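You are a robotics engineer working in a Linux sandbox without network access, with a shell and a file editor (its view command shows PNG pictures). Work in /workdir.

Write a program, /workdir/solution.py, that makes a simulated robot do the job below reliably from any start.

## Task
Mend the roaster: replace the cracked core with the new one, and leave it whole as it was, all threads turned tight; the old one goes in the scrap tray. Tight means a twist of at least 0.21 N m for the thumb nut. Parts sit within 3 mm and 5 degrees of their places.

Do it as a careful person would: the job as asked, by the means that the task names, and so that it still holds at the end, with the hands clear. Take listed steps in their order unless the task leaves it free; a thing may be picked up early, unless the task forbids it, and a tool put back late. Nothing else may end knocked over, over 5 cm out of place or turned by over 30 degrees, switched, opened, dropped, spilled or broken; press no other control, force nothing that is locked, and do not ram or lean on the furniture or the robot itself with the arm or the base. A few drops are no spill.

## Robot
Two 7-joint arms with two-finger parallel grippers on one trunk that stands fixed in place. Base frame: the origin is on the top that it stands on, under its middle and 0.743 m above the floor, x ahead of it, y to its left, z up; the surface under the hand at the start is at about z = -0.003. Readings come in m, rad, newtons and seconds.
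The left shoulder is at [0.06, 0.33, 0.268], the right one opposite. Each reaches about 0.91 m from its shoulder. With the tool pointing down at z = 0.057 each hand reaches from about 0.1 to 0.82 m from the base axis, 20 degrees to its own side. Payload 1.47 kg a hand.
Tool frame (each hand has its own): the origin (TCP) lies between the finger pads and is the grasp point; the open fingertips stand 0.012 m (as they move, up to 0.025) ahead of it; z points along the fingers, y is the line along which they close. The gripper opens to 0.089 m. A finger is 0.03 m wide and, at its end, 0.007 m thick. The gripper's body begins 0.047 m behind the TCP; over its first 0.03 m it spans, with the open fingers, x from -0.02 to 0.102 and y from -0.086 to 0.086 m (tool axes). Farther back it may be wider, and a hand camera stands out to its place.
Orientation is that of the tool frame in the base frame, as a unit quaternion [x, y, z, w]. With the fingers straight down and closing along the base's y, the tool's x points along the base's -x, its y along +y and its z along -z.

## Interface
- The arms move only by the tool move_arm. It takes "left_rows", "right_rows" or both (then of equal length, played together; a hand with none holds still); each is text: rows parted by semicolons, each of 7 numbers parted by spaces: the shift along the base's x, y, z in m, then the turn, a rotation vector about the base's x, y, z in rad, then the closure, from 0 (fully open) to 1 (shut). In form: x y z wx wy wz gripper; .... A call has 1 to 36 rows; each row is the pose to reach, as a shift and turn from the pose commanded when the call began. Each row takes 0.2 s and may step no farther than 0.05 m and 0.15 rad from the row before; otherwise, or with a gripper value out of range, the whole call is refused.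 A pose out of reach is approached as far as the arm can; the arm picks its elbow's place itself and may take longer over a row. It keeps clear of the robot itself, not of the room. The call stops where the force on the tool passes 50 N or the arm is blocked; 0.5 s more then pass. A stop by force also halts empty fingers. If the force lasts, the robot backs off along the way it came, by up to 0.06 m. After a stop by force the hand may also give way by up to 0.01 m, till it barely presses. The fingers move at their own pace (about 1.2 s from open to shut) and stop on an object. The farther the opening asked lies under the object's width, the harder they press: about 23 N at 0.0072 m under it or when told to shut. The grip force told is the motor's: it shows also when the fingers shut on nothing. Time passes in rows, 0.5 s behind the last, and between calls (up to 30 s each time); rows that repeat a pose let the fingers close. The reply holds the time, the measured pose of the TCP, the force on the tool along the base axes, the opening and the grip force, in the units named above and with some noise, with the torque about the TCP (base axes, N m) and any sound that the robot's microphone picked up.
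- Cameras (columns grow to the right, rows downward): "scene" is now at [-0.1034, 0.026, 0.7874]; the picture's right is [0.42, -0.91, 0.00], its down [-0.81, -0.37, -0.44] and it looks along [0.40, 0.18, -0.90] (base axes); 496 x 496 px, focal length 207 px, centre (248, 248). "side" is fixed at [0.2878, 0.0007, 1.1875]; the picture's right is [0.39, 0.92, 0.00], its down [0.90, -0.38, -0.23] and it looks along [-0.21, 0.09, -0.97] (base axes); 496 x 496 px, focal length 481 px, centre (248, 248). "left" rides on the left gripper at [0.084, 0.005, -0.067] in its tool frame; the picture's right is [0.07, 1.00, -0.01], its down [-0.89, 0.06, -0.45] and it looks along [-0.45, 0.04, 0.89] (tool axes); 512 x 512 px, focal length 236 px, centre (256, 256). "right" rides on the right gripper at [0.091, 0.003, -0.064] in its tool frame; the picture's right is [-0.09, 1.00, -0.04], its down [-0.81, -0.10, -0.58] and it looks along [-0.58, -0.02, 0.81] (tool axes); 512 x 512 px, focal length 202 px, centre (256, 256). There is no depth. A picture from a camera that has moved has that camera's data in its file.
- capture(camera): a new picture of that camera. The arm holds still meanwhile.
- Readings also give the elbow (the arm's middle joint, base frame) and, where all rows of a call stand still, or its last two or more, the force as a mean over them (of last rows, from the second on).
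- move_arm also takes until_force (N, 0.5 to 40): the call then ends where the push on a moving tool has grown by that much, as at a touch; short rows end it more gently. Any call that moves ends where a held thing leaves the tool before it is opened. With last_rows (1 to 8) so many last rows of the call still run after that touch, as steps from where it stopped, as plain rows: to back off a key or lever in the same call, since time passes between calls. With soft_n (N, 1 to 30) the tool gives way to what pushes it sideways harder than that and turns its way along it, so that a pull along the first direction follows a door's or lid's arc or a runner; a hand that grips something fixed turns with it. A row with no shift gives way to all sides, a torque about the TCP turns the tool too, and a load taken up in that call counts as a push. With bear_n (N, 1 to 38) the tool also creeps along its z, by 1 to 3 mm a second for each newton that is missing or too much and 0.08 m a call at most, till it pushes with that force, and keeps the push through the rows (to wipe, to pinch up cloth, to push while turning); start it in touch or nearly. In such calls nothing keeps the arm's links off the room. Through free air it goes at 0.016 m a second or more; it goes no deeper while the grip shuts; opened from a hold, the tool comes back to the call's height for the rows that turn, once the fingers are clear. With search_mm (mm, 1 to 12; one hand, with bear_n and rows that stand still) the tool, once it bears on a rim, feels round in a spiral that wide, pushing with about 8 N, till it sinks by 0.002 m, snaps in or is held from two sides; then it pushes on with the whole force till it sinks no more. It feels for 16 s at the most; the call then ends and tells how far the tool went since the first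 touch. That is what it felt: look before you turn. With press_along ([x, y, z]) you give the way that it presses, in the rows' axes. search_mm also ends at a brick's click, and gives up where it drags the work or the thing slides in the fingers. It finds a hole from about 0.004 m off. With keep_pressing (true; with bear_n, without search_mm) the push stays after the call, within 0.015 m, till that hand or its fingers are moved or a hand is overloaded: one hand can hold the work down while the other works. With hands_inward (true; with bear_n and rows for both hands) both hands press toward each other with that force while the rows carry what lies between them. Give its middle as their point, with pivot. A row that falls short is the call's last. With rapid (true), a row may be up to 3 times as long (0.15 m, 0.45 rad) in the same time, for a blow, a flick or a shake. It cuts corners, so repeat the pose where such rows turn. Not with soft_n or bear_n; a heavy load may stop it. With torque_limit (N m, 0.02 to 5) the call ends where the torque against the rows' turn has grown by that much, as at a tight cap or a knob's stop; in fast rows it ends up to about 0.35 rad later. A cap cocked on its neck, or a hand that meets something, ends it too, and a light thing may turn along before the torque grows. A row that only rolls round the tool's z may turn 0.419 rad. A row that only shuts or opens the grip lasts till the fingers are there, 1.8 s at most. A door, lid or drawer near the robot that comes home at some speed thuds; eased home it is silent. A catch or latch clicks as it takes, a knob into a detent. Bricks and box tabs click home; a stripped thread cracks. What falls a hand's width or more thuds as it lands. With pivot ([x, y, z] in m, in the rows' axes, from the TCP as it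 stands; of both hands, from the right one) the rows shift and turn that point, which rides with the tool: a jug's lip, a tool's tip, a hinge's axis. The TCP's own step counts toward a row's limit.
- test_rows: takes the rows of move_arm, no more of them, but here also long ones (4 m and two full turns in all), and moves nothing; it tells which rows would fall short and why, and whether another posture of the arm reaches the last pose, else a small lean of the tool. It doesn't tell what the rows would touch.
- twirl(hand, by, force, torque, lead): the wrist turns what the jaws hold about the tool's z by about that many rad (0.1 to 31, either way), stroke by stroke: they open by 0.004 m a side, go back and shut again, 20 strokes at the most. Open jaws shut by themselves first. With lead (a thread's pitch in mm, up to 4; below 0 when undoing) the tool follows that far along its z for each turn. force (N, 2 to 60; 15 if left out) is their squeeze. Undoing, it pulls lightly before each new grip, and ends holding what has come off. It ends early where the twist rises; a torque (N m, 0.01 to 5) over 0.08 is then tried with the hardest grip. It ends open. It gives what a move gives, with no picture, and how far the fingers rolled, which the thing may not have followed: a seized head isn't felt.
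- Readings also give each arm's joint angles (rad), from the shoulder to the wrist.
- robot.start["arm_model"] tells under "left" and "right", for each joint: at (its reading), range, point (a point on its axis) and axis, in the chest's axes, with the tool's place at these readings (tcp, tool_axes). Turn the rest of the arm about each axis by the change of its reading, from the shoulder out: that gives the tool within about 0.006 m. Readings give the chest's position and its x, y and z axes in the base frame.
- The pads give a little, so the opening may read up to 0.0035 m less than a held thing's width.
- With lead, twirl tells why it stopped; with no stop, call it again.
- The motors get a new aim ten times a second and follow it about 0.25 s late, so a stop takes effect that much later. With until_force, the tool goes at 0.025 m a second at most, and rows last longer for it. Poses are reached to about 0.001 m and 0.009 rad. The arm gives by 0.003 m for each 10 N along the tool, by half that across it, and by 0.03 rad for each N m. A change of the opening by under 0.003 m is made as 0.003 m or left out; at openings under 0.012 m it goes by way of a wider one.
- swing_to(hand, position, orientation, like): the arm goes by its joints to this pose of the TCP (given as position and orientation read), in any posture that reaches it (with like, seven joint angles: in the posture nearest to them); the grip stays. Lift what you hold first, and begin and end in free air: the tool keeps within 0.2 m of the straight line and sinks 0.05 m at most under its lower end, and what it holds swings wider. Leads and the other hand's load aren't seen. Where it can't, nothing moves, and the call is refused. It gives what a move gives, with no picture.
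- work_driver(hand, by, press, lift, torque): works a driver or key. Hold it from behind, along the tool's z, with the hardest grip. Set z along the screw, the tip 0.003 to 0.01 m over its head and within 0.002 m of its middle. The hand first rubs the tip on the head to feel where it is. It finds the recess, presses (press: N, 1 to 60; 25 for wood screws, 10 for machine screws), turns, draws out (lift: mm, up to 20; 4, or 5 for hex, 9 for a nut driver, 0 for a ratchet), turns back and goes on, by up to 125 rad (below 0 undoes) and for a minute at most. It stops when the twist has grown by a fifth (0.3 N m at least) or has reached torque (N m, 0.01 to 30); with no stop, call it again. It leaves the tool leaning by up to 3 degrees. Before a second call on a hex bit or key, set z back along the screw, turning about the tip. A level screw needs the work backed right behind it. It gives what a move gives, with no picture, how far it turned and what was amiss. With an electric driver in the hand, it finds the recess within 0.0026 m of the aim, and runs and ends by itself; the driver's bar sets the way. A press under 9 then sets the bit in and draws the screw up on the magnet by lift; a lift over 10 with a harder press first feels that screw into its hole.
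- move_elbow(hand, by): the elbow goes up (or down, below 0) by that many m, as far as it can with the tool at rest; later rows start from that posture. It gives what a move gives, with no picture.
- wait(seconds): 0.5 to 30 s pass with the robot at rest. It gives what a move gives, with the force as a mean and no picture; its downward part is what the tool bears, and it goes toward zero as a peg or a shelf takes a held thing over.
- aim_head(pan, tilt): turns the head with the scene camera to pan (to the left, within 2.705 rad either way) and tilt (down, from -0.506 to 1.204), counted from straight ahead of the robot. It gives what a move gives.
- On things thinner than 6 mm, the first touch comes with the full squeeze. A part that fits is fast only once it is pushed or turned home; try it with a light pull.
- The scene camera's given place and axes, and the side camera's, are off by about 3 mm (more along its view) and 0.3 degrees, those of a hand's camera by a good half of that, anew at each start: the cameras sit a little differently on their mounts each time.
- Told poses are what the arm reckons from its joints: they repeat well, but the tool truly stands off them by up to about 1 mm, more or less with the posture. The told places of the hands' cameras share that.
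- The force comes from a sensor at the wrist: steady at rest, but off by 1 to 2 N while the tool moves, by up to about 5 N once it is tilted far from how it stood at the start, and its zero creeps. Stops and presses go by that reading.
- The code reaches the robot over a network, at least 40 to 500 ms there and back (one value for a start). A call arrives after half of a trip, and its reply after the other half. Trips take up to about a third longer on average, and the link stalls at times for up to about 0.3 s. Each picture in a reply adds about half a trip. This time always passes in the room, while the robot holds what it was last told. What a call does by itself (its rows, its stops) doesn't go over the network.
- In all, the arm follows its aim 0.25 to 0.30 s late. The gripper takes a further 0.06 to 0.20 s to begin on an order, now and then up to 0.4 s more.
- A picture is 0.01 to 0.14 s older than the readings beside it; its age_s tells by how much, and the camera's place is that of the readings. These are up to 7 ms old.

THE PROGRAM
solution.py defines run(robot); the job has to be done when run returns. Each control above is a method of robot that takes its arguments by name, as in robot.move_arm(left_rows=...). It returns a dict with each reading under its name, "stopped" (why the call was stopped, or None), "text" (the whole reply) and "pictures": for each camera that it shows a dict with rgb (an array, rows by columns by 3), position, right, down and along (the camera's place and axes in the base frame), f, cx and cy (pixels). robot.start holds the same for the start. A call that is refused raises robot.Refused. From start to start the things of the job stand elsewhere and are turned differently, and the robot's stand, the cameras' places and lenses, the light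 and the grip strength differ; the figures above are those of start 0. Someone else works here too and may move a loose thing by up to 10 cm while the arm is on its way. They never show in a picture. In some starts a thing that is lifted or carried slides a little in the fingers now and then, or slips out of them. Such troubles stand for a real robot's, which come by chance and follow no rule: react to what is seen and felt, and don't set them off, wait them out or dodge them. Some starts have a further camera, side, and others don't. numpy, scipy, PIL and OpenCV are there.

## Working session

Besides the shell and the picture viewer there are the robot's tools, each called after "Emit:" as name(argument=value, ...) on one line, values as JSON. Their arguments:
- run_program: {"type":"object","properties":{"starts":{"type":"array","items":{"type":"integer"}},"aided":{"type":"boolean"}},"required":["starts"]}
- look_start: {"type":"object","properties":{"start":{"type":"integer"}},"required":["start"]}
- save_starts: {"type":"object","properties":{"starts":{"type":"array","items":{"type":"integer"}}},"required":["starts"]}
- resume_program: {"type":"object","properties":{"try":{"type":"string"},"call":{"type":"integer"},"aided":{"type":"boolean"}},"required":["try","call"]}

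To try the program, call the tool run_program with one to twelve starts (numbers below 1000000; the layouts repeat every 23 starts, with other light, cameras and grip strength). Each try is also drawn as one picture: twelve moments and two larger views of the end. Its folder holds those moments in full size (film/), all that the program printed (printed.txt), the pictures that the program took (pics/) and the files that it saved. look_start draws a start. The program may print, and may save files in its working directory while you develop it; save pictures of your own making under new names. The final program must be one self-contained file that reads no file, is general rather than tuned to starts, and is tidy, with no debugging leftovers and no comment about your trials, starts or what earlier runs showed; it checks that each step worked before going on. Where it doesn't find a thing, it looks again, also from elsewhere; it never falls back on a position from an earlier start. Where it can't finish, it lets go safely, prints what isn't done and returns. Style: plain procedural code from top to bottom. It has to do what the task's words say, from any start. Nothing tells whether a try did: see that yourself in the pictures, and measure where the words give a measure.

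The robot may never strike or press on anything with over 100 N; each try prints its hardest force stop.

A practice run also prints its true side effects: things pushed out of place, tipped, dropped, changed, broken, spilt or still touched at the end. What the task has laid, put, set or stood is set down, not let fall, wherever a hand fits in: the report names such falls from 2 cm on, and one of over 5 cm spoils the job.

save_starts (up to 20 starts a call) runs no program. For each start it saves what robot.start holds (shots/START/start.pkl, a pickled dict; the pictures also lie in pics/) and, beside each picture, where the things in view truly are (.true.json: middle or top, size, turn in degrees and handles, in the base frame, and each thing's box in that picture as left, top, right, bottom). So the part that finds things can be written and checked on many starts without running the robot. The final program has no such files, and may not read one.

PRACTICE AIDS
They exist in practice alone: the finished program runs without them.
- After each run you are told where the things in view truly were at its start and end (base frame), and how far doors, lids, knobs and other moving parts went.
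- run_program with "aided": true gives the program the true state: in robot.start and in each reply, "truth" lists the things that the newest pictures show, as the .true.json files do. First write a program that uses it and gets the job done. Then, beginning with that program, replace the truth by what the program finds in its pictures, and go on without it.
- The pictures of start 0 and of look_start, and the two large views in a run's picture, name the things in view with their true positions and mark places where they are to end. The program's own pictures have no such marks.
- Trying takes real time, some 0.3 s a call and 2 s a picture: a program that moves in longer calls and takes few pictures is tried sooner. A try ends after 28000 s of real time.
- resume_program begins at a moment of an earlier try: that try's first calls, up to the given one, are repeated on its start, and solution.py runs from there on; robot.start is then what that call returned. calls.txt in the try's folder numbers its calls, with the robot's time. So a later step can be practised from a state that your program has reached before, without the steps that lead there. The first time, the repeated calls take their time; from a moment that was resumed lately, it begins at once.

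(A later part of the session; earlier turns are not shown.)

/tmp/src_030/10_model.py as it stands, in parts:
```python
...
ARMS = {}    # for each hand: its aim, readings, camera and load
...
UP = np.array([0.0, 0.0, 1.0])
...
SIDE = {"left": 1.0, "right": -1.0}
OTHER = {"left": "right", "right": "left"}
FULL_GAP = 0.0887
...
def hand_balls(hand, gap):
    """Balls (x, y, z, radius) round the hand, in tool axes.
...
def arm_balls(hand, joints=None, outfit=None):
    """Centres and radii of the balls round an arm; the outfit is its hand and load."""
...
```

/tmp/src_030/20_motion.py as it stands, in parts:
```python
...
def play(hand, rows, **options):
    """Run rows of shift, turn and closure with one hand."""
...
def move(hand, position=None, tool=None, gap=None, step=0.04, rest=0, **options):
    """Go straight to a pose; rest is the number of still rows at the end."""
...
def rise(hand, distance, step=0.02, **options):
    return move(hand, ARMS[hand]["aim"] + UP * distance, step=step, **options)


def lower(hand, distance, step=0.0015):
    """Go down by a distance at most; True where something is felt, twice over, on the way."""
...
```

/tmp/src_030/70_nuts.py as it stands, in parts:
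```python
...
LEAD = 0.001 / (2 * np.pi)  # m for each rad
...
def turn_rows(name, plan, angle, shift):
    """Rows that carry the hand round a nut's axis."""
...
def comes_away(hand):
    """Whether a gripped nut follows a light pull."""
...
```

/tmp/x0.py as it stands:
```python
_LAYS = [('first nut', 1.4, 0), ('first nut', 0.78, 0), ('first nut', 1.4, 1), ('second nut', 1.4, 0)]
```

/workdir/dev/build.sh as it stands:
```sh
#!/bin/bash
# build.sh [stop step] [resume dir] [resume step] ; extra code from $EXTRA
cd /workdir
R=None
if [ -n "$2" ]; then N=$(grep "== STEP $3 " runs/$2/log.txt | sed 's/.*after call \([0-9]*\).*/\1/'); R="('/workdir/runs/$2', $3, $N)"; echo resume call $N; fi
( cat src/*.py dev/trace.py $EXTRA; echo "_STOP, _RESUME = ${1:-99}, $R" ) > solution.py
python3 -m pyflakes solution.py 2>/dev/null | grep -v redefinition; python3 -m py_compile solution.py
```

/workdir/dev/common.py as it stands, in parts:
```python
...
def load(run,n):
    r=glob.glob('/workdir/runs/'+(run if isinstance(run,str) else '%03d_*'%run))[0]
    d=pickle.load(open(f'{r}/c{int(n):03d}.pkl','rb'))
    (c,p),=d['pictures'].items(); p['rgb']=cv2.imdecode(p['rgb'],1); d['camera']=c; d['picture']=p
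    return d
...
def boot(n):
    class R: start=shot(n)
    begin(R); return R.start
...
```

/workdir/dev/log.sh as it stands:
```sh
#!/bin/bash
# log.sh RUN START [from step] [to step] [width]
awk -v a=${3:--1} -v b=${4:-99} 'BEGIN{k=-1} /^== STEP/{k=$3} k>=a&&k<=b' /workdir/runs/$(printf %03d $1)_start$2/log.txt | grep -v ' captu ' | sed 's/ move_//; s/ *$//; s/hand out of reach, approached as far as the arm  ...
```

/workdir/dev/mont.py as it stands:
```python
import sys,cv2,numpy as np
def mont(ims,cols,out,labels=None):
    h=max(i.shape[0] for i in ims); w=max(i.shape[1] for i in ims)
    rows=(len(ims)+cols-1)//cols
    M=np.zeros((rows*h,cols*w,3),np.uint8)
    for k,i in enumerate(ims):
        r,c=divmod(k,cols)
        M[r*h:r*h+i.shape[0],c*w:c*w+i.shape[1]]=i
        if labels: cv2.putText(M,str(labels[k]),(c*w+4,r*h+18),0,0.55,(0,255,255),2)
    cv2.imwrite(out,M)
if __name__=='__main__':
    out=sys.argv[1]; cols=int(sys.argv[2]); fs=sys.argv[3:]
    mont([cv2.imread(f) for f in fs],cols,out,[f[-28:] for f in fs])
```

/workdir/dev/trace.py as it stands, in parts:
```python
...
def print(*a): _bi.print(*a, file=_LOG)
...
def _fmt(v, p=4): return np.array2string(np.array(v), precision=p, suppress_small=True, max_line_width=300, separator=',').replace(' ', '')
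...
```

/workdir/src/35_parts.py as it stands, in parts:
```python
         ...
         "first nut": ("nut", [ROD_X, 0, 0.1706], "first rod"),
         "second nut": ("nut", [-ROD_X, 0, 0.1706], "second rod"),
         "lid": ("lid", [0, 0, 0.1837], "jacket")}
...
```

```bash
cd /workdir && grep "would meet" runs/033_start21/log.txt runs/029_start3/log.txt | cut -c1-260; grep -m3 "would meet" runs/033_start17/log.txt | cut -c1-260;  grep -m2 "would meet" runs/019_start13/log.txt | cut -c1-260; cat > /tmp/a.py <<'E'
exec(open('/workdir/dev/common.py').read())
import os,re
boot(0); out=[]
for d in sorted(glob.glob('/workdir/runs/0[1-3]*')):
    if not os.path.exists(d+'/log.txt'): continue
    oor={int(m[1])+1 for l in open(d+'/log.txt') for m in [re.match(r'#(\d+) .*would meet',l)] if m}
    for f in glob.glob(d+'/c*.pkl'):
        D=pickle.load(open(f,'rb'))
        if 'ARMS' not in D: break
        (h,_),=D['pictures'].items()
        if h not in SIDE: continue
        A=D['ARMS'][h]; s=(ARMS[OTHER[h]]['shoulder']-A['position'])@A['tool']
        if np.hypot(*s[:2])<0.17: out.append((d.split('/')[-1],int(os.path.basename(f)[1:-4]),int(os.path.basename(f)[1:-4]) in oor,s,A['gap'],A['joints'],D['ARMS'][OTHER[h]]['joints'],h,A['eye']))
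pickle.dump(out,open('/workdir/dev/meet.pkl','wb'))
seen=set()
for o in sorted(out,key=lambda o:o[:2]):
    k=(o[0],o[2],tuple((o[3]/0.025).round()))
    if k in seen or np.hypot(*o[3][:2])>0.15: continue
    seen.add(k); print(o[0],o[1],'OOR' if o[2] else '   ',(o[3]*1000).round(),round(np.hypot(*o[3][:2])*1000),o[4],o[6][:2].round(2))
E
python3 /tmp/a.py | head -70
```

```text
runs/033_start21/log.txt:#817 1248.6 move_ l [0.0936,-0.2259,0.2032] y0.13 F[1.,0.4,1.2] Mz-0.01 g0.038/0   {'left hand out of reach, approached as far as the arm can': 'row 1 (row 1: the arm would meet the other arm; short by 0.006 m and 0.0 rad)'}
runs/029_start3/log.txt:#253 459.1 move_ l [-0.0184,-0.154,0.1024] y2.35 F[0.3,-0.5,0.2] Mz-0.01 g0.0274/28 err[-2.3,1.8,6.3]t26/26.1   {'left hand out of reach, approached as far as the arm can': 'row 5 (row 5: the arm would meet the other arm; short by 0.004
#757 1321.9 move_ l [0.0914,-0.2228,0.2438] y2.36 F[1.1,-0.4,-0.1] Mz-0.04 g0.0253/28 err[0.1,-0.8,0.2]t0/0.2 until=3.0  {'left hand out of reach, approached as far as the arm can': 'row 2 (row 2: the arm would meet the other arm; short by 0.005 m and 0.0 rad)
#760 1324.8 move_ l [0.0914,-0.2219,0.2395] y2.36 F[1.,0.,0.] Mz-0.07 g0.0253/28 err[0.3,-1.,-0.7]t0/0.1 until=3.0  {'left hand out of reach, approached as far as the arm can': 'row 2 (row 2: the arm would meet the other arm; short by 0.004 m and 0.0 rad)'}
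#762 1327.2 move_ l [0.0905,-0.2218,0.2394] y2.35 F[1.1,0.,-0.4] Mz-0.07 g0.0253/27 err[0.4,-0.6,0.2]t0/0.4 until=3.0  {'left hand out of reach, approached as far as the arm can': 'row 3 (row 3: the arm would meet the other arm; short by 0.004 m and 0.0 rad)'}
#622 1012.4 move_ l [0.1554,-0.2363,0.2442] y1.96 F[0.2,0.,-0.5] Mz-0.01 g0.0276/21 err[-0.6,1.,0.2]t0/0.2 until=3.0  {'left hand out of reach, approached as far as the arm can': 'row 6 (row 6: the arm would meet the other arm; short by 0.007 m and 0.0 rad)'}
#625 1015.2 move_ l [0.1554,-0.2363,0.2444] y1.96 F[0.1,0.,-0.4] Mz-0.01 g0.0276/21 err[-0.6,0.9,0.6]t0/0.2 until=3.0  {'left hand out of reach, approached as far as the arm can': 'row 1 (row 1: the arm would meet the other arm; short by 0.005 m and 0.0 rad)'}
018_start17 95     [-85.  73.  20.] 112 0.0376 [-2.44  0.83]
018_start17 97     [-101.   74.   -9.] 126 0.0376 [-2.44  0.83]
018_start17 104     [-114.   75.  -34.] 136 0.0339 [-2.44  0.83]
018_start17 114     [-112.   75.  -34.] 135 0.0339 [-2.44  0.83]
019_start13 546     [-93. -95.  -4.] 133 0.0281 [-2.6   1.47]
019_start13 549     [-93. -95. -32.] 133 0.0281 [-2.6   1.47]
019_start13 555     [-93. -95. -56.] 133 0.0281 [-2.6   1.47]
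019_start13 620     [ -49. -124.   -5.] 133 0.0276 [-2.59  1.47]
019_start13 623 OOR [ -50. -124.  -23.] 134 0.0276 [-2.59  1.47]
019_start2 889     [-124.  -62.    2.] 139 0.0446 [ 2.61 -0.88]
019_start2 891     [-123.   37.    2.] 129 0.0446 [ 2.61 -0.88]
026_start3 452     [84. 92.  2.] 124 0.0141 [ 2.7 -1.4]
029_start3 234     [ 30. 125.   3.] 128 0.0141 [ 2.74 -1.27]
029_start3 240     [-143.   42. -186.] 149 0.0141 [ 2.74 -1.27]
029_start3 260     [ -15. -130.    2.] 131 0.0141 [ 2.74 -1.27]
030_start3 354     [-109.   74.    3.] 131 0.0889 [-0.87  0.16]
030_start3 412     [ 34. 120.   1.] 125 0.0137 [-1.48  0.69]
031_start3 278     [-32. 128.   1.] 132 0.0141 [ 2.76 -0.94]
031_start3 306     [-122.  -40.    3.] 128 0.0144 [ 2.76 -0.94]
031_start3 308     [-121.   59.    2.] 135 0.0144 [ 2.76 -0.94]
032_start3 344     [  51. -123.    2.] 133 0.0426 [ 2.5 -1.1]
032_start3 347     [-149.  -16. -185.] 150 0.0426 [ 2.5 -1.1]
033_start13 76     [-53. 121.  -5.] 132 0.0384 [ 1.49 -0.42]
033_start13 78 OOR [-53. 122. -19.] 133 0.0384 [ 1.49 -0.42]
033_start13 125     [-54. 121. -34.] 133 0.038 [ 1.94 -0.75]
033_start17 71     [-77.  82.  16.] 113 0.0376 [-2.76  0.54]
033_start17 73     [-91.  84. -14.] 124 0.0376 [-2.76  0.54]
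033_start17 553     [-106.  -34.   34.] 111 0.0253 [ 2.14 -1.17]
033_start17 577     [-112.    7.   35.] 112 0.0253 [ 2.3  -0.79]
033_start17 755     [ -56. -100.    8.] 115 0.0253 [ 2.58 -0.86]
033_start17 758 OOR [-59. -98.   4.] 114 0.0253 [ 2.58 -0.86]
033_start17 767     [-82. -98. -35.] 128 0.0253 [ 2.58 -0.86]
033_start17 775     [ -81. -100.  -41.] 128 0.0339 [ 2.58 -0.86]
033_start17 935     [-106.   -9.   38.] 106 0.0381 [ 2.58 -0.86]
033_start21 91     [-70.  85.  20.] 110 0.0384 [ 1.92 -0.88]
033_start21 93     [-86.  85. -10.] 121 0.0384 [ 1.92 -0.88]
033_start21 100     [-99.  85. -33.] 131 0.0344 [ 1.91 -0.88]
033_start21 438     [-101. -106.  -67.] 146 0.056 [ 2.57 -0.71]
033_start21 444     [ -99. -106.  -89.] 145 0.0888 [ 2.57 -0.71]
033_start21 641     [-106.   11.   38.] 107 0.0252 [ 1.94 -1.03]
033_start21 644     [-119.   12.   11.] 119 0.0252 [ 1.94 -1.03]
033_start21 681     [-131.   13.  -10.] 132 0.0344 [ 1.94 -1.03]
033_start21 758     [-132.   12.  -13.] 132 0.034 [ 1.94 -1.02]
033_start21 778     [-132.   14.  -14.] 133 0.034 [ 1.94 -1.02]
033_start21 818 OOR [-72.  99. -36.] 122 0.038 [ 1.94 -1.02]
033_start21 821     [-102.  -30.   37.] 106 0.038 [ 1.94 -1.02]
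033_start21 823     [-116.  -31.    7.] 120 0.038 [ 1.94 -1.02]
033_start21 830     [-128.  -32.  -16.] 132 0.0344 [ 1.94 -1.02]
033_start21 917     [-98. -30.  40.] 103 0.038 [ 1.94 -1.02]
033_start5 100     [-116.  -89.  -25.] 146 0.0887 [ 2.5  -1.01]
033_start7 175     [ -93. -117. -159.] 149 0.0279 [ 1.39 -0.42]
033_start7 182     [ -93. -117. -183.] 149 0.0443 [ 1.39 -0.42]
```

```bash
cd /workdir; cat > /tmp/b.py <<'E'
exec(open('/workdir/dev/common.py').read())
boot(0); out=pickle.load(open('/workdir/dev/meet.pkl','rb')); rows=[]
for d,n,oor,s,gap,q,qo,h,eye in out:
    ARMS[h]['eye']=eye
    c,r=arm_balls(h,q,hand_balls(h,FULL_GAP)); o,ro=arm_balls(OTHER[h],qo,hand_balls(h,FULL_GAP)); g=cdist(c[0],o[0])-r[:,None]-ro
    k=np.dstack(np.unravel_index(np.argsort(g.ravel())[:3],g.shape))[0]
    rows.append((g.min(),d,n,oor,(s*1000).round(),gap,' '.join(f'{i}-{j}:{g[i,j]*1000:.0f}' for i,j in k),qo[:2].round(2)))
rows.sort(key=lambda r:r[0]); seen=set()
for r in rows:
    k=(r[1],r[3],tuple((r[4]/8).round()))
    if k in seen: continue
    seen.add(k); print(r[1],r[2],'OOR' if r[3] else '   ',*r[4:])
    if len(seen)>32: break
E
python3 /tmp/b.py; sed -n '/^#12[2-8] /p' runs/033_start13/log.txt | cut -c1-230
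```

```text
033_start21 818 OOR [-72.  99. -36.] 0.038 45-4:6 39-5:9 41-4:11 [ 1.94 -1.02]
033_start13 125     [-54. 121. -34.] 0.038 39-5:7 37-5:9 30-5:24 [ 1.94 -0.75]
033_start17 991     [-57. -96.   9.] 0.0381 46-5:9 42-5:12 40-5:16 [ 2.58 -0.86]
033_start17 905     [-81. -99. -47.] 0.0339 46-4:10 42-4:12 40-4:14 [ 2.58 -0.86]
033_start17 790     [-81. -99. -42.] 0.0339 46-4:10 42-4:14 38-5:17 [ 2.58 -0.86]
030_start3 412     [ 34. 120.   1.] 0.0137 39-5:11 41-5:16 43-5:19 [-1.48  0.69]
033_start17 966 OOR [-59. -97.   5.] 0.0381 46-5:11 42-5:13 40-5:15 [ 2.58 -0.86]
019_start13 623 OOR [ -50. -124.  -23.] 0.0276 40-5:11 38-5:15 42-5:25 [-2.59  1.47]
033_start17 984 OOR [-60. -97.   5.] 0.0381 46-5:11 42-5:13 40-5:15 [ 2.58 -0.86]
033_start17 939 OOR [-60. -96.   4.] 0.0381 46-5:12 42-5:13 40-5:15 [ 2.58 -0.86]
033_start17 767     [-82. -98. -35.] 0.0253 46-4:12 42-4:17 40-5:19 [ 2.58 -0.86]
033_start17 758 OOR [-59. -98.   4.] 0.0253 46-5:12 42-5:13 40-5:14 [ 2.58 -0.86]
033_start13 114 OOR [-53. 121. -19.] 0.038 39-5:13 37-5:18 41-5:24 [ 1.49 -0.42]
033_start13 87 OOR [-53. 122. -21.] 0.038 39-5:13 37-5:18 41-5:25 [ 1.49 -0.42]
029_start3 234     [ 30. 125.   3.] 0.0141 39-5:13 41-5:19 43-5:22 [ 2.74 -1.27]
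029_start3 260     [ -15. -130.    2.] 0.0141 40-5:13 42-5:19 38-5:23 [ 2.74 -1.27]
033_start21 91     [-70.  85.  20.] 0.0384 45-5:13 41-5:20 45-4:26 [ 1.92 -0.88]
030_start3 354     [-109.   74.    3.] 0.0889 30-8:13 30-9:17 30-10:23 [-0.87  0.16]
033_start21 93     [-86.  85. -10.] 0.0384 45-4:15 39-5:25 30-5:26 [ 1.92 -0.88]
033_start21 997     [-73.  78.  27.] 0.038 45-5:15 41-5:24 45-4:31 [ 1.94 -1.02]
033_start21 131     [-97.  84. -31.] 0.0344 45-4:16 30-5:22 41-4:23 [ 1.91 -0.88]
033_start21 287     [-98.  81. -25.] 0.034 45-4:16 30-5:23 41-4:24 [ 1.91 -0.88]
031_start3 278     [-32. 128.   1.] 0.0141 39-5:16 41-5:21 45-5:24 [ 2.76 -0.94]
033_start21 105     [-99.  85. -33.] 0.0344 45-4:16 30-5:23 41-4:23 [ 1.91 -0.88]
019_start13 620     [ -49. -124.   -5.] 0.0276 40-5:16 42-5:24 38-5:24 [-2.59  1.47]
033_start17 73     [-91.  84. -14.] 0.0376 45-4:18 30-5:27 41-4:28 [-2.76  0.54]
033_start13 123     [-53. 121.  -4.] 0.038 39-5:18 41-5:24 37-5:26 [ 1.94 -0.75]
033_start13 141     [-53. 122.  -5.] 0.038 39-5:18 41-5:25 37-5:26 [ 1.94 -0.75]
019_start13 555     [-93. -95. -56.] 0.0281 30-5:18 38-5:23 40-5:27 [-2.6   1.47]
019_start13 595     [-91. -95. -55.] 0.0276 30-5:18 38-5:23 40-5:26 [-2.59  1.47]
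033_start13 132     [-52. 121.  -4.] 0.038 39-5:18 41-5:25 37-5:26 [ 1.94 -0.75]
033_start17 71     [-77.  82.  16.] 0.0376 45-5:18 41-5:24 45-4:26 [-2.76  0.54]
033_start17 264     [-102.   83.  -30.] 0.0339 45-4:19 30-5:25 41-4:26 [-2.76  0.54]
#122 212.9 swing l [0.1551,-0.238,0.264] y-0.39 F[0.,-0.3,0.] Mz0.0 g0.038/0 q[1.61,0.36,-0.25,1.49,0.09,1.31,0.95] dq0.00   
#123 212.9 captu l   
#124 214.7 move_ l [0.1556,-0.2381,0.2345] y-0.39 F[0.,-0.1,0.1] Mz0.0 g0.038/0   
#125 214.7 captu l   
#126 216.5 move_ l [0.1555,-0.2381,0.2347] y-0.39 F[0.,-0.2,0.2] Mz0.0 g0.038/0   
#127 217.6 move_ l [0.1554,-0.2383,0.2336] y-0.39 F[0.,-0.2,0.4] Mz0.0 g0.038/0 until=3.0  {'left hand out of reach, approached as far as the arm can': 'row 1 (row 1: the arm would meet the other arm; short by 0.003 m and 0.0 rad)
#128 219.2 move_ l [0.1554,-0.2383,0.2336] y-0.39 F[0.,-0.2,0.2] Mz0.0 g0.0/17   
```

```bash
cd /workdir && dev/log.sh 33 5 0 0 200 | grep -v "fit base" | awk 'NR<=12 || (NR>=62 && NR<=92)'
```

```text
== STEP 0 first nut aside after call 10 t 18.2 scale 0.9578 table -0.0062
#11 22.4 r [-0.2355,-0.2685,0.3724] y-0.07 F[0.1,0.3,-0.1] Mz0.0 g0.0377/0
  plan right seated room 0.003 lean 0.00 stroke 4.2 [0.124,-0.208,0.157]
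#12 24.8 swing l [0.4403,-0.0386,0.3902] y-2.85 F[0.,0.4,0.6] Mz0.0 g0.0887/0 q[0.64,0.23,0.16,1.3,-0.04,1.62,-2.05] dq0.01
#13 27.0 swing r [0.1238,-0.2084,0.245] y-1.18 F[0.,0.4,0.1] Mz0.01 g0.0377/0 q[0.89,-1.35,0.1,2.83,0.1,1.67,2.1] dq0.07
   fit first nut seated 0.85 d[-0.,-0.,0.] err[0.4,-0.1,-0.1] tilt 0/0.0
#15 28.7 r [0.1235,-0.2083,0.2109] y-1.18 F[0.5,0.,-0.6] Mz0.01 g0.0377/0
   fit first nut seated 0.81 d[-0.,-0.1,0.] err[0.3,-0.5,-0.1] tilt 0/0.0
#17 30.5 r [0.1234,-0.2081,0.2114] y-1.18 F[0.1,0.3,0.1] Mz0.0 g0.0377/0
#18 32.7 r [0.1235,-0.2082,0.1857] y-1.18 F[0.1,0.2,-0.1] Mz0.01 g0.0377/0 until=3.0
#19 34.3 r [0.1232,-0.2084,0.1858] y-1.18 F[-1.1,-0.4,0.2] Mz0.04 g0.0248/28
#20 37.4 r [0.1235,-0.2084,0.1866] y3.02 F[-0.6,-0.9,0.] Mz-0.02 g0.0248/28
#70 136.6 r [0.1225,-0.2092,0.1908] y-1.20 F[0.1,-0.1,0.] Mz0.0 g0.0337/0
   fit first nut seated 0.66 d[0.,0.,0.] err[0.6,2.8,-0.4] tilt 0/0.0
#72 138.8 r [0.1213,-0.2098,0.1907] y-1.20 F[-2.5,-1.6,0.7] Mz-0.02 g0.0245/28
#73 141.8 r [0.124,-0.211,0.1926] y2.99 F[5.,-9.,4.9] Mz0.02 g0.0245/28
#74 144.5 r [0.1244,-0.214,0.1911] y2.99 F[0.1,0.1,-0.] Mz0.0 g0.0337/0
#75 147.9 r [0.12,-0.2049,0.1894] y-1.21 F[-3.2,-3.4,0.2] Mz0.0 g0.0343/2
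   fit first nut seated 0.06 d[0.,0.,0.] err[4.6,6.8,0.2] tilt 0/0.0
#77 149.4 r [0.1221,-0.2083,0.1898] y-1.21 F[-3.6,0.6,-3.7] Mz-0.04 g0.0343/2
#78 150.9 r [0.1227,-0.2089,0.1914] y-1.21 F[-4.,-1.2,-1.] Mz-0.04 g0.0245/28
#79 154.0 r [0.1254,-0.2113,0.1968] y2.98 F[6.2,-11.4,9.7] Mz0.06 g0.0245/28
#80 155.4 r [0.1244,-0.2107,0.1973] y2.98 F[4.8,-8.5,4.7] Mz0.06 g0.0245/28
#81 156.4 r [0.1245,-0.2113,0.1967] y2.98 F[3.,-11.7,9.7] Mz0.08 g0.0245/28
#82 158.5 r [0.1247,-0.2127,0.1969] y2.97 F[0.4,-2.,-0.] Mz0.0 g0.0337/0
#83 161.9 r [0.1208,-0.2064,0.1877] y-1.21 F[0.3,0.,0.2] Mz0.0 g0.0337/0
#84 163.1 swing r [0.1205,-0.2059,0.1881] y-1.21 F[0.2,0.,0.] Mz0.0 g0.0337/0 q[0.92,-1.43,0.14,3.,0.14,1.57,2.15] dq0.05
   fit first nut seated 0.20 d[0.,0.,0.] err[-0.4,-2.2,8.9] tilt 90/0.0
#86 164.7 r [0.1228,-0.2096,0.1911] y-1.21 F[0.1,0.2,0.3] Mz0.01 g0.0337/0
#87 166.3 r [0.1226,-0.2091,0.1923] y-1.21 F[0.1,0.1,0.4] Mz0.0 g0.0241/28
#88 169.4 r [0.1228,-0.2087,0.1936] y2.99 F[-0.7,0.9,3.7] Mz0.01 g0.0153/27
#89 170.8 r [0.1225,-0.2092,0.1965] y2.98 F[0.1,0.,-0.3] Mz0.0 g0.0153/28
#90 172.7 r [0.122,-0.2093,0.2105] y2.98 F[0.1,0.,-0.4] Mz0.0 g0.0153/28 err[0.9,-0.2,8.5]t90/0.0 until=9.0
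Setback: the first nut has left the right hand.
== LOST first nut [0.122,-0.209,0.181] [([0.113, -0.082, 0.165], 0), ([0.121, -0.209, 0.187], 90)]
#91 174.1 r [0.122,-0.2093,0.2103] y2.98 F[0.1,0.1,-0.] Mz0.0 g0.0296/0
  plan right None room 0.025
#92 175.8 swing r [0.144,-0.1334,0.27] y2.36 F[0.3,0.,0.1] Mz-0.01 g0.0296/0 q[2.37,-1.37,-0.62,2.58,-0.63,1.83,-0.31] dq0.01
#94 177.8 r [0.0736,-0.2047,0.2692] y2.36 F[-0.2,0.4,0.] Mz0.0 g0.0296/0
  plan left None room 0.025
#96 181.1 swing r [-0.09,-0.2329,0.363] y2.68 F[-0.1,0.3,0.4] Mz0.0 g0.0296/0 q[2.5,-1.,0.03,2.38,0.02,1.76,-0.16] dq0.01
#97 184.0 swing l [0.1534,-0.1657,0.2433] y1.96 F[-0.2,-0.2,0.] Mz0.0 g0.0887/0 q[0.39,0.21,1.07,1.87,-0.2,1.18,-2.79] dq0.01
#99 185.9 l [0.0978,-0.1893,0.2433] y1.96 F[-0.1,-0.2,0.2] Mz0.0 g0.0887/0
```

```bash
cd /workdir && dev/log.sh 33 7 11 11 200 | grep  "plan\|fit second\|torqu\|Setback\|TOUCH" | sed 's/second nut//; s/ tilt 0\/0.0//' | head -48 | cut -c1-125
```

```text
  plan right loose room 0.025 lean 0.00 stroke 5.2 [0.305,0.026,-0.008]
   fit  loose 0.98 d[0.,-0.2,-0.1] err[-0.1,-0.6,-0.7]
   fit  loose 0.91 d[0.1,-0.,0.] err[-0.,-0.6,-0.6]
  plan right seated room 0.025 lean 0.00 stroke -5.2 [0.172,-0.036,0.181]
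   fit  right 0.91 d[0.1,0.1,0.6] err[0.8,-0.6,0.2] tilt 0/0.1
   fit second rod seated 0.91 d[-0.1,0.,0.]
   fit  right 0.86 d[-0.,-0.4,-0.7] err[0.1,0.3,-0.9] tilt 0/0.1
   fit second rod seated 0.85 d[-0.2,0.,0.]
#404 713.0 r [0.1716,-0.0354,0.2163] y-3.14 F[-0.1,0.4,0.2] Mz-0.01 g0.0279/28 err[0.,-0.7,-0.2]t0/0.0 until=3.0 TOUCH
#405 714.4 r [0.1715,-0.0356,0.216] y-3.14 F[-0.2,-0.2,-0.4] Mz0.0 g0.0279/28 err[-0.1,-1.,-0.5]t0/0.1 until=3.0 TOUCH
#406 717.7 r [0.1718,-0.0353,0.2153] y-2.10 F[-0.2,-0.8,1.] Mz-0.01 g0.0279/28 torqu=0.2
   fit  seated 0.74 d[0.2,-0.,0.7] err[0.1,-0.,1.4] tilt 3/0.0
#412 729.0 r [0.1716,-0.0355,0.2149] y-2.09 F[-0.8,-1.4,3.2] Mz0.0 g0.0279/28 torqu=0.2
   fit  seated 0.76 d[0.2,-0.1,0.5] err[0.3,-0.1,1.] tilt 3/0.0
#417 739.9 r [0.1718,-0.036,0.215] y-2.08 F[-0.3,1.5,2.4] Mz-0.01 g0.0279/28 torqu=0.2
   fit  seated 0.73 d[0.2,-0.3,1.1] err[0.5,-0.4,1.3] tilt 3/0.0
#423 751.0 r [0.1718,-0.0362,0.2155] y-2.09 F[-2.2,0.5,3.2] Mz0.0 g0.0279/28 torqu=0.2
   fit  seated 0.77 d[0.2,0.1,0.6] err[0.7,-0.3,1.] tilt 3/0.0
#429 762.1 r [0.1718,-0.0359,0.2149] y-2.09 F[-1.3,2.2,2.8] Mz0.0 g0.0279/28 torqu=0.2
   fit  seated 0.73 d[0.2,0.1,1.2] err[0.9,-1.2,1.4] tilt 3/0.0
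#435 772.9 r [0.1721,-0.0356,0.2155] y-2.09 F[-1.3,1.2,3.] Mz-0.01 g0.0283/28 torqu=0.2
   fit  seated 0.72 d[0.2,-0.1,0.8] err[1.1,-0.4,0.3] tilt 3/0.0
#441 783.8 r [0.1723,-0.0352,0.2158] y-2.09 F[-0.9,2.,0.5] Mz-0.03 g0.0279/28 torqu=0.2
   fit  seated 0.72 d[0.1,0.3,0.2] err[1.2,-1.1,-0.3] tilt 3/0.0
#446 793.0 r [0.1713,-0.035,0.2147] y-0.72 F[-3.5,4.,1.1] Mz0.0 g0.0279/28 torqu=0.2
   fit  seated 0.75 d[0.2,-0.5,0.9] err[1.4,-0.5,0.] tilt 3/0.0
#452 802.6 r [0.1728,-0.0368,0.2168] y2.10 F[-1.6,-0.7,0.5] Mz-0.01 g0.0292/28 torqu=0.2
   fit  seated 0.78 d[0.1,0.3,0.4] err[0.5,-1.3,0.3] tilt 3/0.0
#457 809.7 r [0.1726,-0.0365,0.2162] y2.10 F[-0.6,-0.7,2.1] Mz-0.02 g0.0292/28 torqu=0.2
   fit  seated 0.78 d[0.1,-0.1,0.2] err[0.6,-0.3,0.3] tilt 3/0.0
#462 815.6 r [0.1727,-0.0361,0.216] y2.10 F[-1.5,-2.,2.1] Mz0.0 g0.0292/28 torqu=0.2
   fit  seated 0.77 d[0.,0.1,-0.] err[0.6,-1.2,0.1] tilt 3/0.0
#467 821.8 r [0.1729,-0.0364,0.2156] y2.11 F[-1.5,-2.,1.9] Mz0.0 g0.0292/28 torqu=0.2
   fit  seated 0.77 d[-0.,0.3,-0.4] err[1.6,-0.9,0.6] tilt 3/0.0
#472 828.0 r [0.1728,-0.0363,0.2156] y2.11 F[-1.2,-1.5,0.3] Mz-0.02 g0.0292/28 torqu=0.2
   fit  seated 0.76 d[0.1,0.3,0.8] err[1.7,-0.6,0.2] tilt 4/0.0
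Setback: the  does not run down its thread.
  plan right seated room 0.025 lean 0.00 stroke 5.2 [0.172,-0.036,0.181]
   fit  seated 0.83 d[0.,-0.1,0.] err[0.5,-0.1,1.5] tilt 4/0.0
   fit  seated 0.80 d[0.1,-0.1,0.] err[0.5,-0.1,1.7] tilt 4/0.0
   fit  seated 0.82 d[0.1,-0.2,-0.9] err[0.6,-0.3,1.7] tilt 4/0.0
   fit  seated 0.76 d[0.3,-0.,-0.8] err[-0.1,-0.3,1.7] tilt 4/0.0
   fit  seated 0.83 d[0.1,-0.1,-0.7] err[0.,-0.5,1.8] tilt 4/0.0
   fit  seated 0.85 d[0.2,-0.,-0.5] err[0.2,-0.5,2.1] tilt 4/0.0
  plan right seated room 0.025 lean 0.00 stroke -5.2 [0.171,-0.036,0.182]
   fit  right 0.81 d[-0.3,0.2,1.5] err[-0.3,-1.3,2.3] tilt 3/0.0
   fit second rod seated 0.58 d[0.,0.,0.]
   fit  right 0.83 d[-0.1,0.,-0.5] err[-1.4,-1.,2.1] tilt 3/0.1
```

```bash
cd /workdir && cat dev/nutz.py; dev/log.sh 33 7 11 11 200 | awk '/^#95[2-9]/{p=1} p' | grep  "plan\|fit second\|torqu\|Setback\|TOUCH" | sed 's/second nut//; s/ tilt 0\/0.0//' | head -32 | cut -c1-125
```

```text
# nutz.py RUN START from to : true nut heights and yoke pose at each capture
import sys,pickle,glob,numpy as np
r='/workdir/runs/%03d_start%s'%(int(sys.argv[1]),sys.argv[2]); a,b=int(sys.argv[3]),int(sys.argv[4])
for f in sorted(glob.glob(r+'/c*.pkl'),key=lambda f:int(f.split('/c')[-1][:-4])):
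    n=int(f.split('/c')[-1][:-4])
    if a<=n<=b:
        d=pickle.load(open(f,'rb')); s=str(n)
        for t in d.get('truth',[]):
            if 'centre' not in t: continue
            if t['name']=='thumb nut' and t['foot_top_z'][0]>0.1: s+=f" nut {t['foot_top_z']} y{t['yaw']} t{t['tilt']}"
            if t['name']=='clamp yoke': s+=f" yoke {t['foot_top_z']} t{t['tilt']}"
            if t['name']=='roaster base': s+=f" base {t['centre'][:2]} y{t['yaw']}"
        s+=' model '+str([round(float(v['place'][2]),4) for k,v in d['THINGS'].items() if 'nut' in k and v['where']=='seated'])
        print(s)
Setback: the  does not run down its thread.
  plan left seated room 0.025 lean 0.00 stroke 5.2 [0.17,-0.034,0.182]
   fit  seated 0.95 d[-0.2,0.9,0.] err[1.,-1.6,0.4] tilt 3/0.0
   fit  seated 0.93 d[0.,0.3,0.] err[1.1,-1.3,0.3] tilt 3/0.0
  plan left seated room 0.025 lean 0.00 stroke -5.2 [0.17,-0.034,0.181]
   fit  left 0.91 d[0.1,0.1,0.6] err[0.3,-1.5,-0.4] tilt 0/0.1
   fit second rod seated 0.73 d[-0.,-0.,0.]
   fit  left 0.97 d[-0.1,0.,0.3] err[0.9,-0.8,-0.2] tilt 0/0.1
   fit second rod seated 0.64 d[-0.,-0.,0.]
#975 1666.1 l [0.1704,-0.0339,0.2167] y1.96 F[0.5,-3.6,0.6] Mz0.01 g0.0283/27 err[1.6,-1.,-0.2]t0/0.1 until=3.0 TOUCH
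#976 1667.5 l [0.1707,-0.034,0.2165] y1.96 F[0.3,-2.2,-0.2] Mz0.01 g0.0283/28 err[0.8,-1.1,-0.4]t0/0.0 until=3.0 TOUCH
#977 1671.1 l [0.1707,-0.0344,0.2153] y3.01 F[2.8,-2.9,-1.1] Mz0.01 g0.0283/28 torqu=0.2
   fit  seated 0.75 d[-0.5,-0.3,-0.4] err[0.3,-0.4,1.4] tilt 3/0.0
#983 1682.0 l [0.1699,-0.0342,0.2142] y3.01 F[-2.1,-0.2,2.4] Mz0.05 g0.0279/28 torqu=0.2
   fit  seated 0.99 d[0.,0.2,-1.6] err[0.3,-0.1,0.]
#989 1693.9 l [0.1701,-0.0341,0.2128] y3.01 F[-0.3,-1.1,-0.2] Mz0.05 g0.0279/28 torqu=0.2
   fit  seated 0.98 d[-0.1,-0.1,0.3] err[0.2,-0.2,0.5]
#994 1705.1 l [0.1701,-0.034,0.2116] y3.01 F[0.4,-2.9,0.] Mz0.08 g0.0279/28 torqu=0.2
   fit  seated 0.98 d[0.1,0.,-0.] err[0.4,-0.2,0.6]
#999 1716.3 l [0.1699,-0.0339,0.2118] y3.01 F[-0.4,-2.2,-0.2] Mz0.09 g0.0279/28 torqu=0.2
   fit  seated 0.98 d[0.1,0.1,-0.4] err[0.5,-0.1,0.4]
#1004 1728.7 l [0.1703,-0.0342,0.2112] y3.00 F[-0.4,-1.,0.6] Mz0.08 g0.0279/28 torqu=0.2
   fit  seated 0.98 d[-0.2,-0.1,0.1] err[0.2,-0.2,0.6]
#1009 1739.3 l [0.1703,-0.0344,0.2101] y-1.73 F[-0.5,-0.6,0.3] Mz-0.13 g0.0283/28 torqu=0.2 TORQUE
   fit  seated 0.98 d[0.1,0.1,-0.3] err[0.4,-0.2,0.8]
#1014 1746.9 l [0.1704,-0.0342,0.2098] y0.96 F[-0.1,-0.8,0.4] Mz-0.13 g0.0279/28 torqu=0.2 TORQUE
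   fit  seated 0.99 d[-0.1,-0.1,0.] err[0.3,-0.2,0.6]
#1019 1752.3 l [0.1703,-0.0337,0.2096] y1.87 F[-1.1,-1.,0.] Mz-0.08 g0.0283/28 torqu=0.2 TORQUE
   fit  seated 0.92 d[0.,-0.2,0.1] err[0.3,-0.4,0.7]
```

```bash
cd /workdir && sed -n 80,120p dev/trace.py; cat > dev/x_eng.py <<'E'
def run_down(name, plan):
    hand = plan['hand']; arm = ARMS[hand]; p0 = arm['aim'].copy(); t0 = arm['aimed tool']
    for dx, dy, force in _CASES:
        move(hand, p0 + [dx / 1000, dy / 1000, 0.002], t0)
        lower(hand, 0.006); z0 = arm['position'][2]; f0 = arm['force'].copy()
        if force > 0: play(hand, turn_rows(name, plan, -5.2, UP * 0), bear_n=force)
        else:
            rise(hand, force / 1000); f0 = arm['force'].copy()
            play(hand, turn_rows(name, plan, -5.2, -UP * 5.2 * LEAD))
        z1, f1 = arm['position'][2], arm['force'].copy()
        free = comes_away(hand); f2 = arm['force'].copy()
        print('== CASE', dx, dy, force, 'FREE' if free else 'ENGAGED', z0, z1, _fmt(f0, 1), _fmt(f1, 1), _fmt(f2, 1))
        play(hand, turn_rows(name, plan, 5.2, UP * (0 if free else 0.0015)))
        if not free and not comes_away(hand):
            play(hand, turn_rows(name, plan, 0.3, UP * 0.0)); ok = comes_away(hand); print('== extra', ok)
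            if not ok: break
    raise SystemExit
E
echo "_CASES = [(0,0,-0.01),(0,0,-0.01),(0,0,-1),(0,0,-1),(0,0,-2),(0,0,-2),(0,0,3),(0,0,6),(0,0,10),(1,0,-1),(-1,0,-1),(0,1,-1),(0,-1,-1),(1,0,6),(-1,0,6),(0,1,6),(0,-1,6)]" > /tmp/x0.py; EXTRA="/tmp/x0.py dev/x_eng.py" dev/build.sh 99 033_start7 11
```

```text
_plain_run = run
def run(robot):
    try:
        if _RESUME:
            d = _pk.load(open(_RESUME[0] + '/step%02d.pkl' % _RESUME[1], 'rb')); _N[0] = _RESUME[2]
            for k in d: globals()[k].update(d[k])
            STATE['robot'] = robot
            STATE.setdefault('tight', set()); [a.setdefault('dead ends', []) for a in ARMS.values()]
            print('Not done', work(_RESUME[1]))
            for hand in ARMS: persist(stand_back, hand)
        else: _plain_run(robot)
        print('== END t', _N[2])
    except SystemExit: pass
    except Exception: print('== CRASH', _tb.format_exc())
resume call 386
```

Emit:
resume_program(try="033_start7", call=386, aided=true)

```text
start 7: the program ran to its end; ended at 813 s after 73 calls; force stops 0; side effects: spare nut is still touched; picture: runs/034_start7/film.png
truly, at the start (base frame, m): roaster base middle [0.19, -0.113, 0.092], turned -72.0 degrees; new core middle [0.054, 0.166, 0.06], turned -109.0 degrees; roaster jacket middle [0.196, -0.111, 0.114], turned -72.0 degrees; clamp yoke middle [0.196, -0.111, 0.173], turned -72.0 degrees; roaster lid middle [0.196, -0.111, 0.213], turned -72.0 degrees; thumb nut middle [0.172, -0.035, 0.188], turned -72.0 degrees; thumb nut middle [0.22, -0.187, 0.188], turned -72.0 degrees; scrap tray top [0.184, -0.518, -0.003], turned -71.0 degrees; leaflet middle [0.482, -0.132, 0.125], turned -91.0 degrees
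truly, at the end (base frame, m): roaster base middle [0.19, -0.113, 0.092], turned -73.0 degrees; new core middle [0.196, -0.112, 0.093], turned 180.0 degrees; roaster jacket middle [0.195, -0.111, 0.114], turned -118.0 degrees; clamp yoke middle [0.196, -0.112, 0.177], turned -72.0 degrees; roaster lid middle [0.195, -0.11, 0.213], turned -28.0 degrees; thumb nut middle [0.172, -0.035, 0.196], turned 152.0 degrees; thumb nut middle [0.219, -0.188, 0.187], turned 19.0 degrees; cracked core middle [0.186, -0.518, 0.065], turned -158.0 degrees; scrap tray top [0.184, -0.518, -0.003], turned -71.0 degrees; leaflet middle [0.482, -0.132, 0.125], turned -91.0 degrees
```

```bash
cd /workdir; grep "^==\|Setback" runs/034_start7/log.txt | cut -c1-160
```

```text
== STEP 11 second nut seated after call 386 t 0 scale 1.0951 table -0.0073
== CASE 0 0 -0.01 FREE 0.216 0.2161 [-0.5,-0.2,-0.1] [0.,-0.5,0.6] [-0.3,-0.,-0.8]
== CASE 0 0 -0.01 FREE 0.2159 0.216 [-0.4,-0.2,0.2] [-1.3,-1.1,2.5] [-0.3,-0.2,-0.9]
== CASE 0 0 -1 FREE 0.2156 0.2146 [-0.2,-0.4,2.5] [-1.2,-0.9,4.9] [-0.6,-0.,-0.7]
== CASE 0 0 -1 FREE 0.2161 0.2149 [-0.4,-0.2,1.7] [-1.5,-0.5,3.4] [-0.3,0.,-0.7]
== CASE 0 0 -2 FREE 0.2162 0.215 [-0.2,0.2,1.8] [-1.8,-0.4,4.] [-0.1,-0.,-0.8]
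== CASE 0 0 -2 FREE 0.2159 0.2148 [-0.4,-1.1,3.] [-1.4,-1.2,4.3] [-0.1,-0.2,-0.8]
== CASE 0 0 3 ENGAGED 0.2158 0.215 [0.1,-0.2,1.8] [-1.3,-0.8,2.7] [-0.3,-0.7,2.3]
== extra False
```

```bash
cd /workdir && grep "== STEP" runs/033_start7/log.txt | cut -c1-70 | sed -n '1,3p;11,12p'; python3 dev/nutz.py 33 7 10 75 | cut -c1-170 | sed 's/ base.*model/ model/'; python3 dev/nutz.py 33 7 335 386 | cut -c1-170| sed 's/ base.*model/ model/'; dev/log.sh 33 7 10 10 | grep "torqu\|TOUCH" | cut -c1-120
```

```text
== STEP 0 first nut aside after call 16 t 25.0 scale 1.0951 table -0.0
== STEP 1 second nut aside after call 78 t 142.6 scale 1.0951 table -0
== STEP 2 lid aside after call 140 t 255.8 scale 1.0951 table -0.0073
== STEP 10 first nut seated after call 326 t 576.0 scale 1.0951 table 
== STEP 11 second nut seated after call 386 t 686.8 scale 1.0951 table
10 model [0.1795, 0.1795]
12 model [0.1795, 0.1795]
14 model [0.1795, 0.1795]
16 model [0.1795, 0.1795]
21 model [0.1795, 0.1795]
23 model [0.1796, 0.1796]
30 model [0.1804, 0.1796]
35 model [0.1812, 0.1796]
40 model [0.1819, 0.1796]
45 model [0.1828, 0.1796]
50 model [0.1838, 0.1796]
55 model [0.1845, 0.1796]
62 model [0.1855, 0.1796]
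71 model [0.1796]
339 model []
342 model []
351 model [0.1844]
356 model [0.1836]
361 model [0.1831]
366 model [0.1824]
371 model [0.181]
376 model [0.1803]
381 model [0.1791]
386 model [0.1784]
#346 604.3 r [0.2198,-0.1876,0.2134] y-2.36 F[0.1,-0.5,0.] Mz0.01 g0.0279/28 err[-0.3,0.3,-0.8]t0/0.3 until=3.0 TOUCH
#347 605.5 r [0.2197,-0.1876,0.2134] y-2.36 F[0.2,-0.2,0.2] Mz0.03 g0.0279/28 err[-0.4,0.3,-0.8]t0/0.3 until=3.0 TOUCH
#348 608.9 r [0.2194,-0.1875,0.2124] y-1.31 F[-6.,-1.4,1.8] Mz0.03 g0.0279/28 torqu=0.2
#353 619.5 r [0.2196,-0.1878,0.2117] y-1.31 F[-6.1,-1.6,3.9] Mz0.01 g0.0279/28 torqu=0.2
#358 630.3 r [0.2196,-0.1879,0.2108] y-1.31 F[-0.1,-0.6,-0.3] Mz0.01 g0.0279/28 torqu=0.2
#363 640.3 r [0.2194,-0.1873,0.2101] y-1.32 F[-6.4,-1.7,2.1] Mz0.02 g0.0279/28 torqu=0.2
#368 651.4 r [0.2196,-0.1874,0.2095] y-1.31 F[-5.3,-1.1,2.9] Mz-0.04 g0.0279/28 torqu=0.2
#373 662.0 r [0.2195,-0.1873,0.2083] y-1.30 F[-5.6,-1.5,2.5] Mz0.01 g0.0283/28 torqu=0.2
#378 672.6 r [0.2193,-0.1872,0.2075] y-1.31 F[-5.1,-1.5,2.3] Mz0.02 g0.0283/28 torqu=0.2
#383 682.9 r [0.2193,-0.188,0.2066] y0.08 F[-3.5,-3.9,1.1] Mz0.08 g0.0283/28 torqu=0.2
```

```bash
cd /workdir && for d in runs/018_* runs/019_* runs/033_*; do awk -v d=${d#runs/} '/^== STEP/{if(k!=""&&k<2)printf "%s s%s n=%d stroke=%s total=%.1f z=%.1f sc=%s | ",d,k,n,s,n*s,(z1-z0)*1000,sc; k=$3; n=0; s=0; z0=0; sc=$(NF-2); prev=0} /plan .* seated/{if(!s)s=$9} /^#.*move_/{ if ($0 ~ /g0.02[0-9]*\/(1[5-9]|2|3)/) {c=1; split($5,a,","); if(!z0) z0=a[3]+0; if(!prev){n++; z1=a[3]+0}} else c=0; prev=c}' $d/log.txt; echo; done
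```

```text
018_start0 s0 n=1 stroke=0.0 total=0.0 z=0.0 sc=0.9992 | 018_start0 s1 n=10 stroke=4.2 total=42.0 z=5.5 sc=0.9992 | 

018_start13 s0 n=1 stroke=0.0 total=0.0 z=0.0 sc=1.0638 | 018_start13 s1 n=8 stroke=5.2 total=41.6 z=6.2 sc=1.0638 | 
018_start17 s0 n=1 stroke=0.0 total=0.0 z=0.0 sc=0.9597 | 018_start17 s1 n=8 stroke=5.2 total=41.6 z=4.6 sc=0.9597 | 
018_start2 s0 n=1 stroke=0.0 total=0.0 z=0.0 sc=0.9593 | 018_start2 s1 n=8 stroke=5.2 total=41.6 z=5.6 sc=0.9593 | 
018_start21 s0 n=1 stroke=0.0 total=0.0 z=0.0 sc=0.9583 | 
018_start3 s0 n=1 stroke=0.0 total=0.0 z=0.0 sc=1.0315 | 
018_start7 s0 n=1 stroke=0.0 total=0.0 z=0.0 sc=1.0961 | 018_start7 s1 n=8 stroke=5.2 total=41.6 z=5.3 sc=1.0961 | 
019_start0 s0 n=10 stroke=4.2 total=42.0 z=6.1 sc=0.9981 | 019_start0 s1 n=8 stroke=5.2 total=41.6 z=4.2 sc=0.9981 | 
019_start13 s0 n=8 stroke=5.2 total=41.6 z=5.8 sc=1.0581 | 019_start13 s1 n=19 stroke=2.1 total=39.9 z=4.1 sc=1.0581 | 
019_start2 s0 n=8 stroke=5.2 total=41.6 z=5.0 sc=0.9641 | 019_start2 s1 n=8 stroke=5.2 total=41.6 z=5.0 sc=0.9641 | 
019_start3 s0 n=9 stroke=5.2 total=46.8 z=7.3 sc=1.0320 | 019_start3 s1 n=9 stroke=5.2 total=46.8 z=5.3 sc=1.0320 | 
033_start13 s0 n=8 stroke=5.2 total=41.6 z=6.2 sc=1.0641 | 
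033_start17 s0 n=8 stroke=5.2 total=41.6 z=5.3 sc=0.9593 | 033_start17 s1 n=39 stroke=1.0 total=39.0 z=7.0 sc=0.9593 | 

033_start21 s0 n=9 stroke=5.2 total=46.8 z=7.0 sc=0.9604 | 033_start21 s1 n=44 stroke=1.0 total=44.0 z=8.7 sc=0.9604 | 

033_start7 s0 n=8 stroke=5.2 total=41.6 z=5.2 sc=1.0951 | 033_start7 s1 n=8 stroke=5.2 total=41.6 z=6.2 sc=1.0951 | 
```

```bash
cd /workdir && dev/log.sh 33 5 0 0 200 | grep -v "fit base" | awk 'NR>12 && NR<62' | sed 's/first nut seated//; s/ tilt 0\/0.0//' | cut -c1-130; grep -c "OOR\|out of reach" runs/033_start5/log.txt
```

```text
#21 38.8 r [0.1235,-0.2085,0.1865] y3.01 F[0.,-0.,-0.] Mz0.01 g0.034/0
#22 41.8 r [0.1234,-0.208,0.1867] y-1.19 F[0.1,0.2,0.] Mz0.0 g0.034/0
   fit  0.88 d[0.1,0.1,-0.] err[0.4,0.6,0.6]
#24 43.8 r [0.1233,-0.2081,0.1867] y-1.19 F[-0.2,0.,0.1] Mz0.01 g0.0248/28
#25 46.9 r [0.1233,-0.2085,0.1874] y3.00 F[-1.3,-0.8,0.2] Mz-0.02 g0.0248/28
#26 48.1 r [0.1234,-0.2085,0.1874] y3.00 F[-0.1,-0.1,0.] Mz0.01 g0.034/0
#27 51.1 r [0.1231,-0.2076,0.1865] y-1.20 F[0.3,0.1,0.1] Mz0.01 g0.034/0
   fit  0.87 d[-0.2,-0.1,-0.1] err[0.2,0.6,0.2]
#29 53.3 r [0.123,-0.2076,0.1867] y-1.19 F[-0.2,-0.2,0.1] Mz0.03 g0.0248/28
#30 56.4 r [0.1243,-0.2084,0.1872] y3.00 F[1.7,-5.1,0.2] Mz-0.02 g0.0248/28
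#31 58.0 r [0.1245,-0.2083,0.1872] y3.00 F[-0.2,-0.6,-0.1] Mz0.0 g0.0337/0
#32 61.0 r [0.1231,-0.2081,0.1874] y-1.20 F[0.1,-0.1,-0.2] Mz0.0 g0.0337/0
   fit  0.93 d[0.5,0.2,-0.4] err[-0.3,0.8,0.4]
#34 62.6 r [0.1243,-0.2083,0.1867] y-1.19 F[0.1,-0.1,-0.1] Mz0.01 g0.0337/0
#35 64.0 r [0.1239,-0.2084,0.1867] y-1.19 F[-1.2,-0.5,0.3] Mz0.02 g0.0245/28
#36 67.1 r [0.1245,-0.2086,0.187] y3.00 F[1.7,-5.5,-0.1] Mz0.0 g0.0245/28
#37 69.0 r [0.1246,-0.2085,0.187] y3.01 F[-0.,-1.3,-0.1] Mz0.0 g0.0337/0
#38 72.0 r [0.1239,-0.2083,0.1875] y-1.20 F[0.2,-0.1,0.3] Mz0.01 g0.0337/0
   fit  0.95 d[0.4,0.1,-0.1] err[0.1,0.9,-0.]
#40 74.2 r [0.1241,-0.2082,0.1876] y-1.19 F[0.8,0.3,0.1] Mz0.01 g0.0245/28
#41 77.2 r [0.1248,-0.2084,0.1886] y3.00 F[2.7,-6.5,1.9] Mz-0.02 g0.0245/28
#42 79.5 r [0.1248,-0.2085,0.1885] y3.01 F[0.,-0.7,0.4] Mz0.0 g0.0337/0
#43 82.5 r [0.1239,-0.2081,0.1878] y-1.20 F[0.1,-0.1,0.] Mz0.0 g0.0337/0
   fit  0.88 d[0.1,0.,-0.1] err[0.2,0.9,-0.5]
#45 84.7 r [0.1239,-0.2081,0.1878] y-1.19 F[0.1,-0.1,0.1] Mz-0.01 g0.0248/28
#46 87.7 r [0.1253,-0.2086,0.1888] y3.00 F[2.4,-6.3,1.] Mz-0.02 g0.0248/28
#47 90.4 r [0.1254,-0.2089,0.1886] y3.01 F[-0.1,-0.8,0.2] Mz0.0 g0.0337/0
#48 93.4 r [0.1237,-0.2076,0.1892] y-1.20 F[-0.1,0.4,0.8] Mz0.0 g0.0337/0
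   fit  0.91 d[-0.1,-0.1,-0.4] err[-0.9,0.8,-0.2]
#50 95.5 r [0.1239,-0.2077,0.1886] y-1.19 F[0.5,0.1,0.2] Mz0.0 g0.0248/28
#51 98.6 r [0.125,-0.2094,0.1896] y3.00 F[2.1,-8.4,3.] Mz-0.01 g0.0248/28
#52 100.8 r [0.125,-0.2099,0.1892] y3.01 F[0.1,-0.6,0.] Mz0.0 g0.0337/0
#53 103.9 r [0.1244,-0.2076,0.189] y-1.20 F[0.1,0.,0.2] Mz0.0 g0.0337/0
   fit  0.92 d[-0.5,-0.4,-0.7] err[-0.4,1.4,-1.2]
#55 105.4 r [0.1235,-0.2088,0.1888] y-1.20 F[0.3,0.1,0.] Mz0.0 g0.0337/0
#56 107.0 r [0.1235,-0.2087,0.1888] y-1.20 F[0.1,0.1,0.2] Mz0.01 g0.0248/28
#57 110.1 r [0.1249,-0.2098,0.1897] y3.00 F[2.9,-6.9,2.3] Mz-0.02 g0.0248/28
#58 112.3 r [0.1249,-0.2103,0.1894] y3.01 F[0.1,-0.2,0.1] Mz0.0 g0.0337/0
#59 115.3 r [0.1234,-0.2083,0.1891] y-1.20 F[0.3,-0.1,0.] Mz0.0 g0.0337/0
   fit  0.84 d[0.,-0.1,0.1] err[-0.4,1.3,-1.4]
#61 117.3 r [0.1233,-0.2083,0.1891] y-1.19 F[-0.2,-0.,0.2] Mz0.0 g0.0248/28
#62 120.5 r [0.1245,-0.21,0.1902] y3.00 F[2.6,-7.9,2.9] Mz0.02 g0.0248/28
#63 122.6 r [0.1247,-0.211,0.1897] y3.00 F[0.1,0.,0.1] Mz0.0 g0.0337/0
#64 125.6 r [0.1236,-0.2084,0.1906] y-1.20 F[0.3,0.,0.2] Mz0.0 g0.0337/0
   fit  0.74 d[-1.,-0.5,-0.4] err[-0.4,1.8,-1.1]
#66 127.2 r [0.1229,-0.2095,0.1894] y-1.20 F[-0.1,0.2,0.] Mz0.0 g0.0337/0
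#67 128.6 r [0.1226,-0.2096,0.1894] y-1.20 F[-1.1,-0.2,0.4] Mz0.0 g0.0245/27
#68 131.6 r [0.1231,-0.2105,0.1906] y2.99 F[3.8,-6.4,0.9] Mz0.01 g0.0245/28
#69 133.3 r [0.1234,-0.2108,0.1903] y2.99 F[0.3,-1.8,-0.1] Mz0.0 g0.0337/0
0
```

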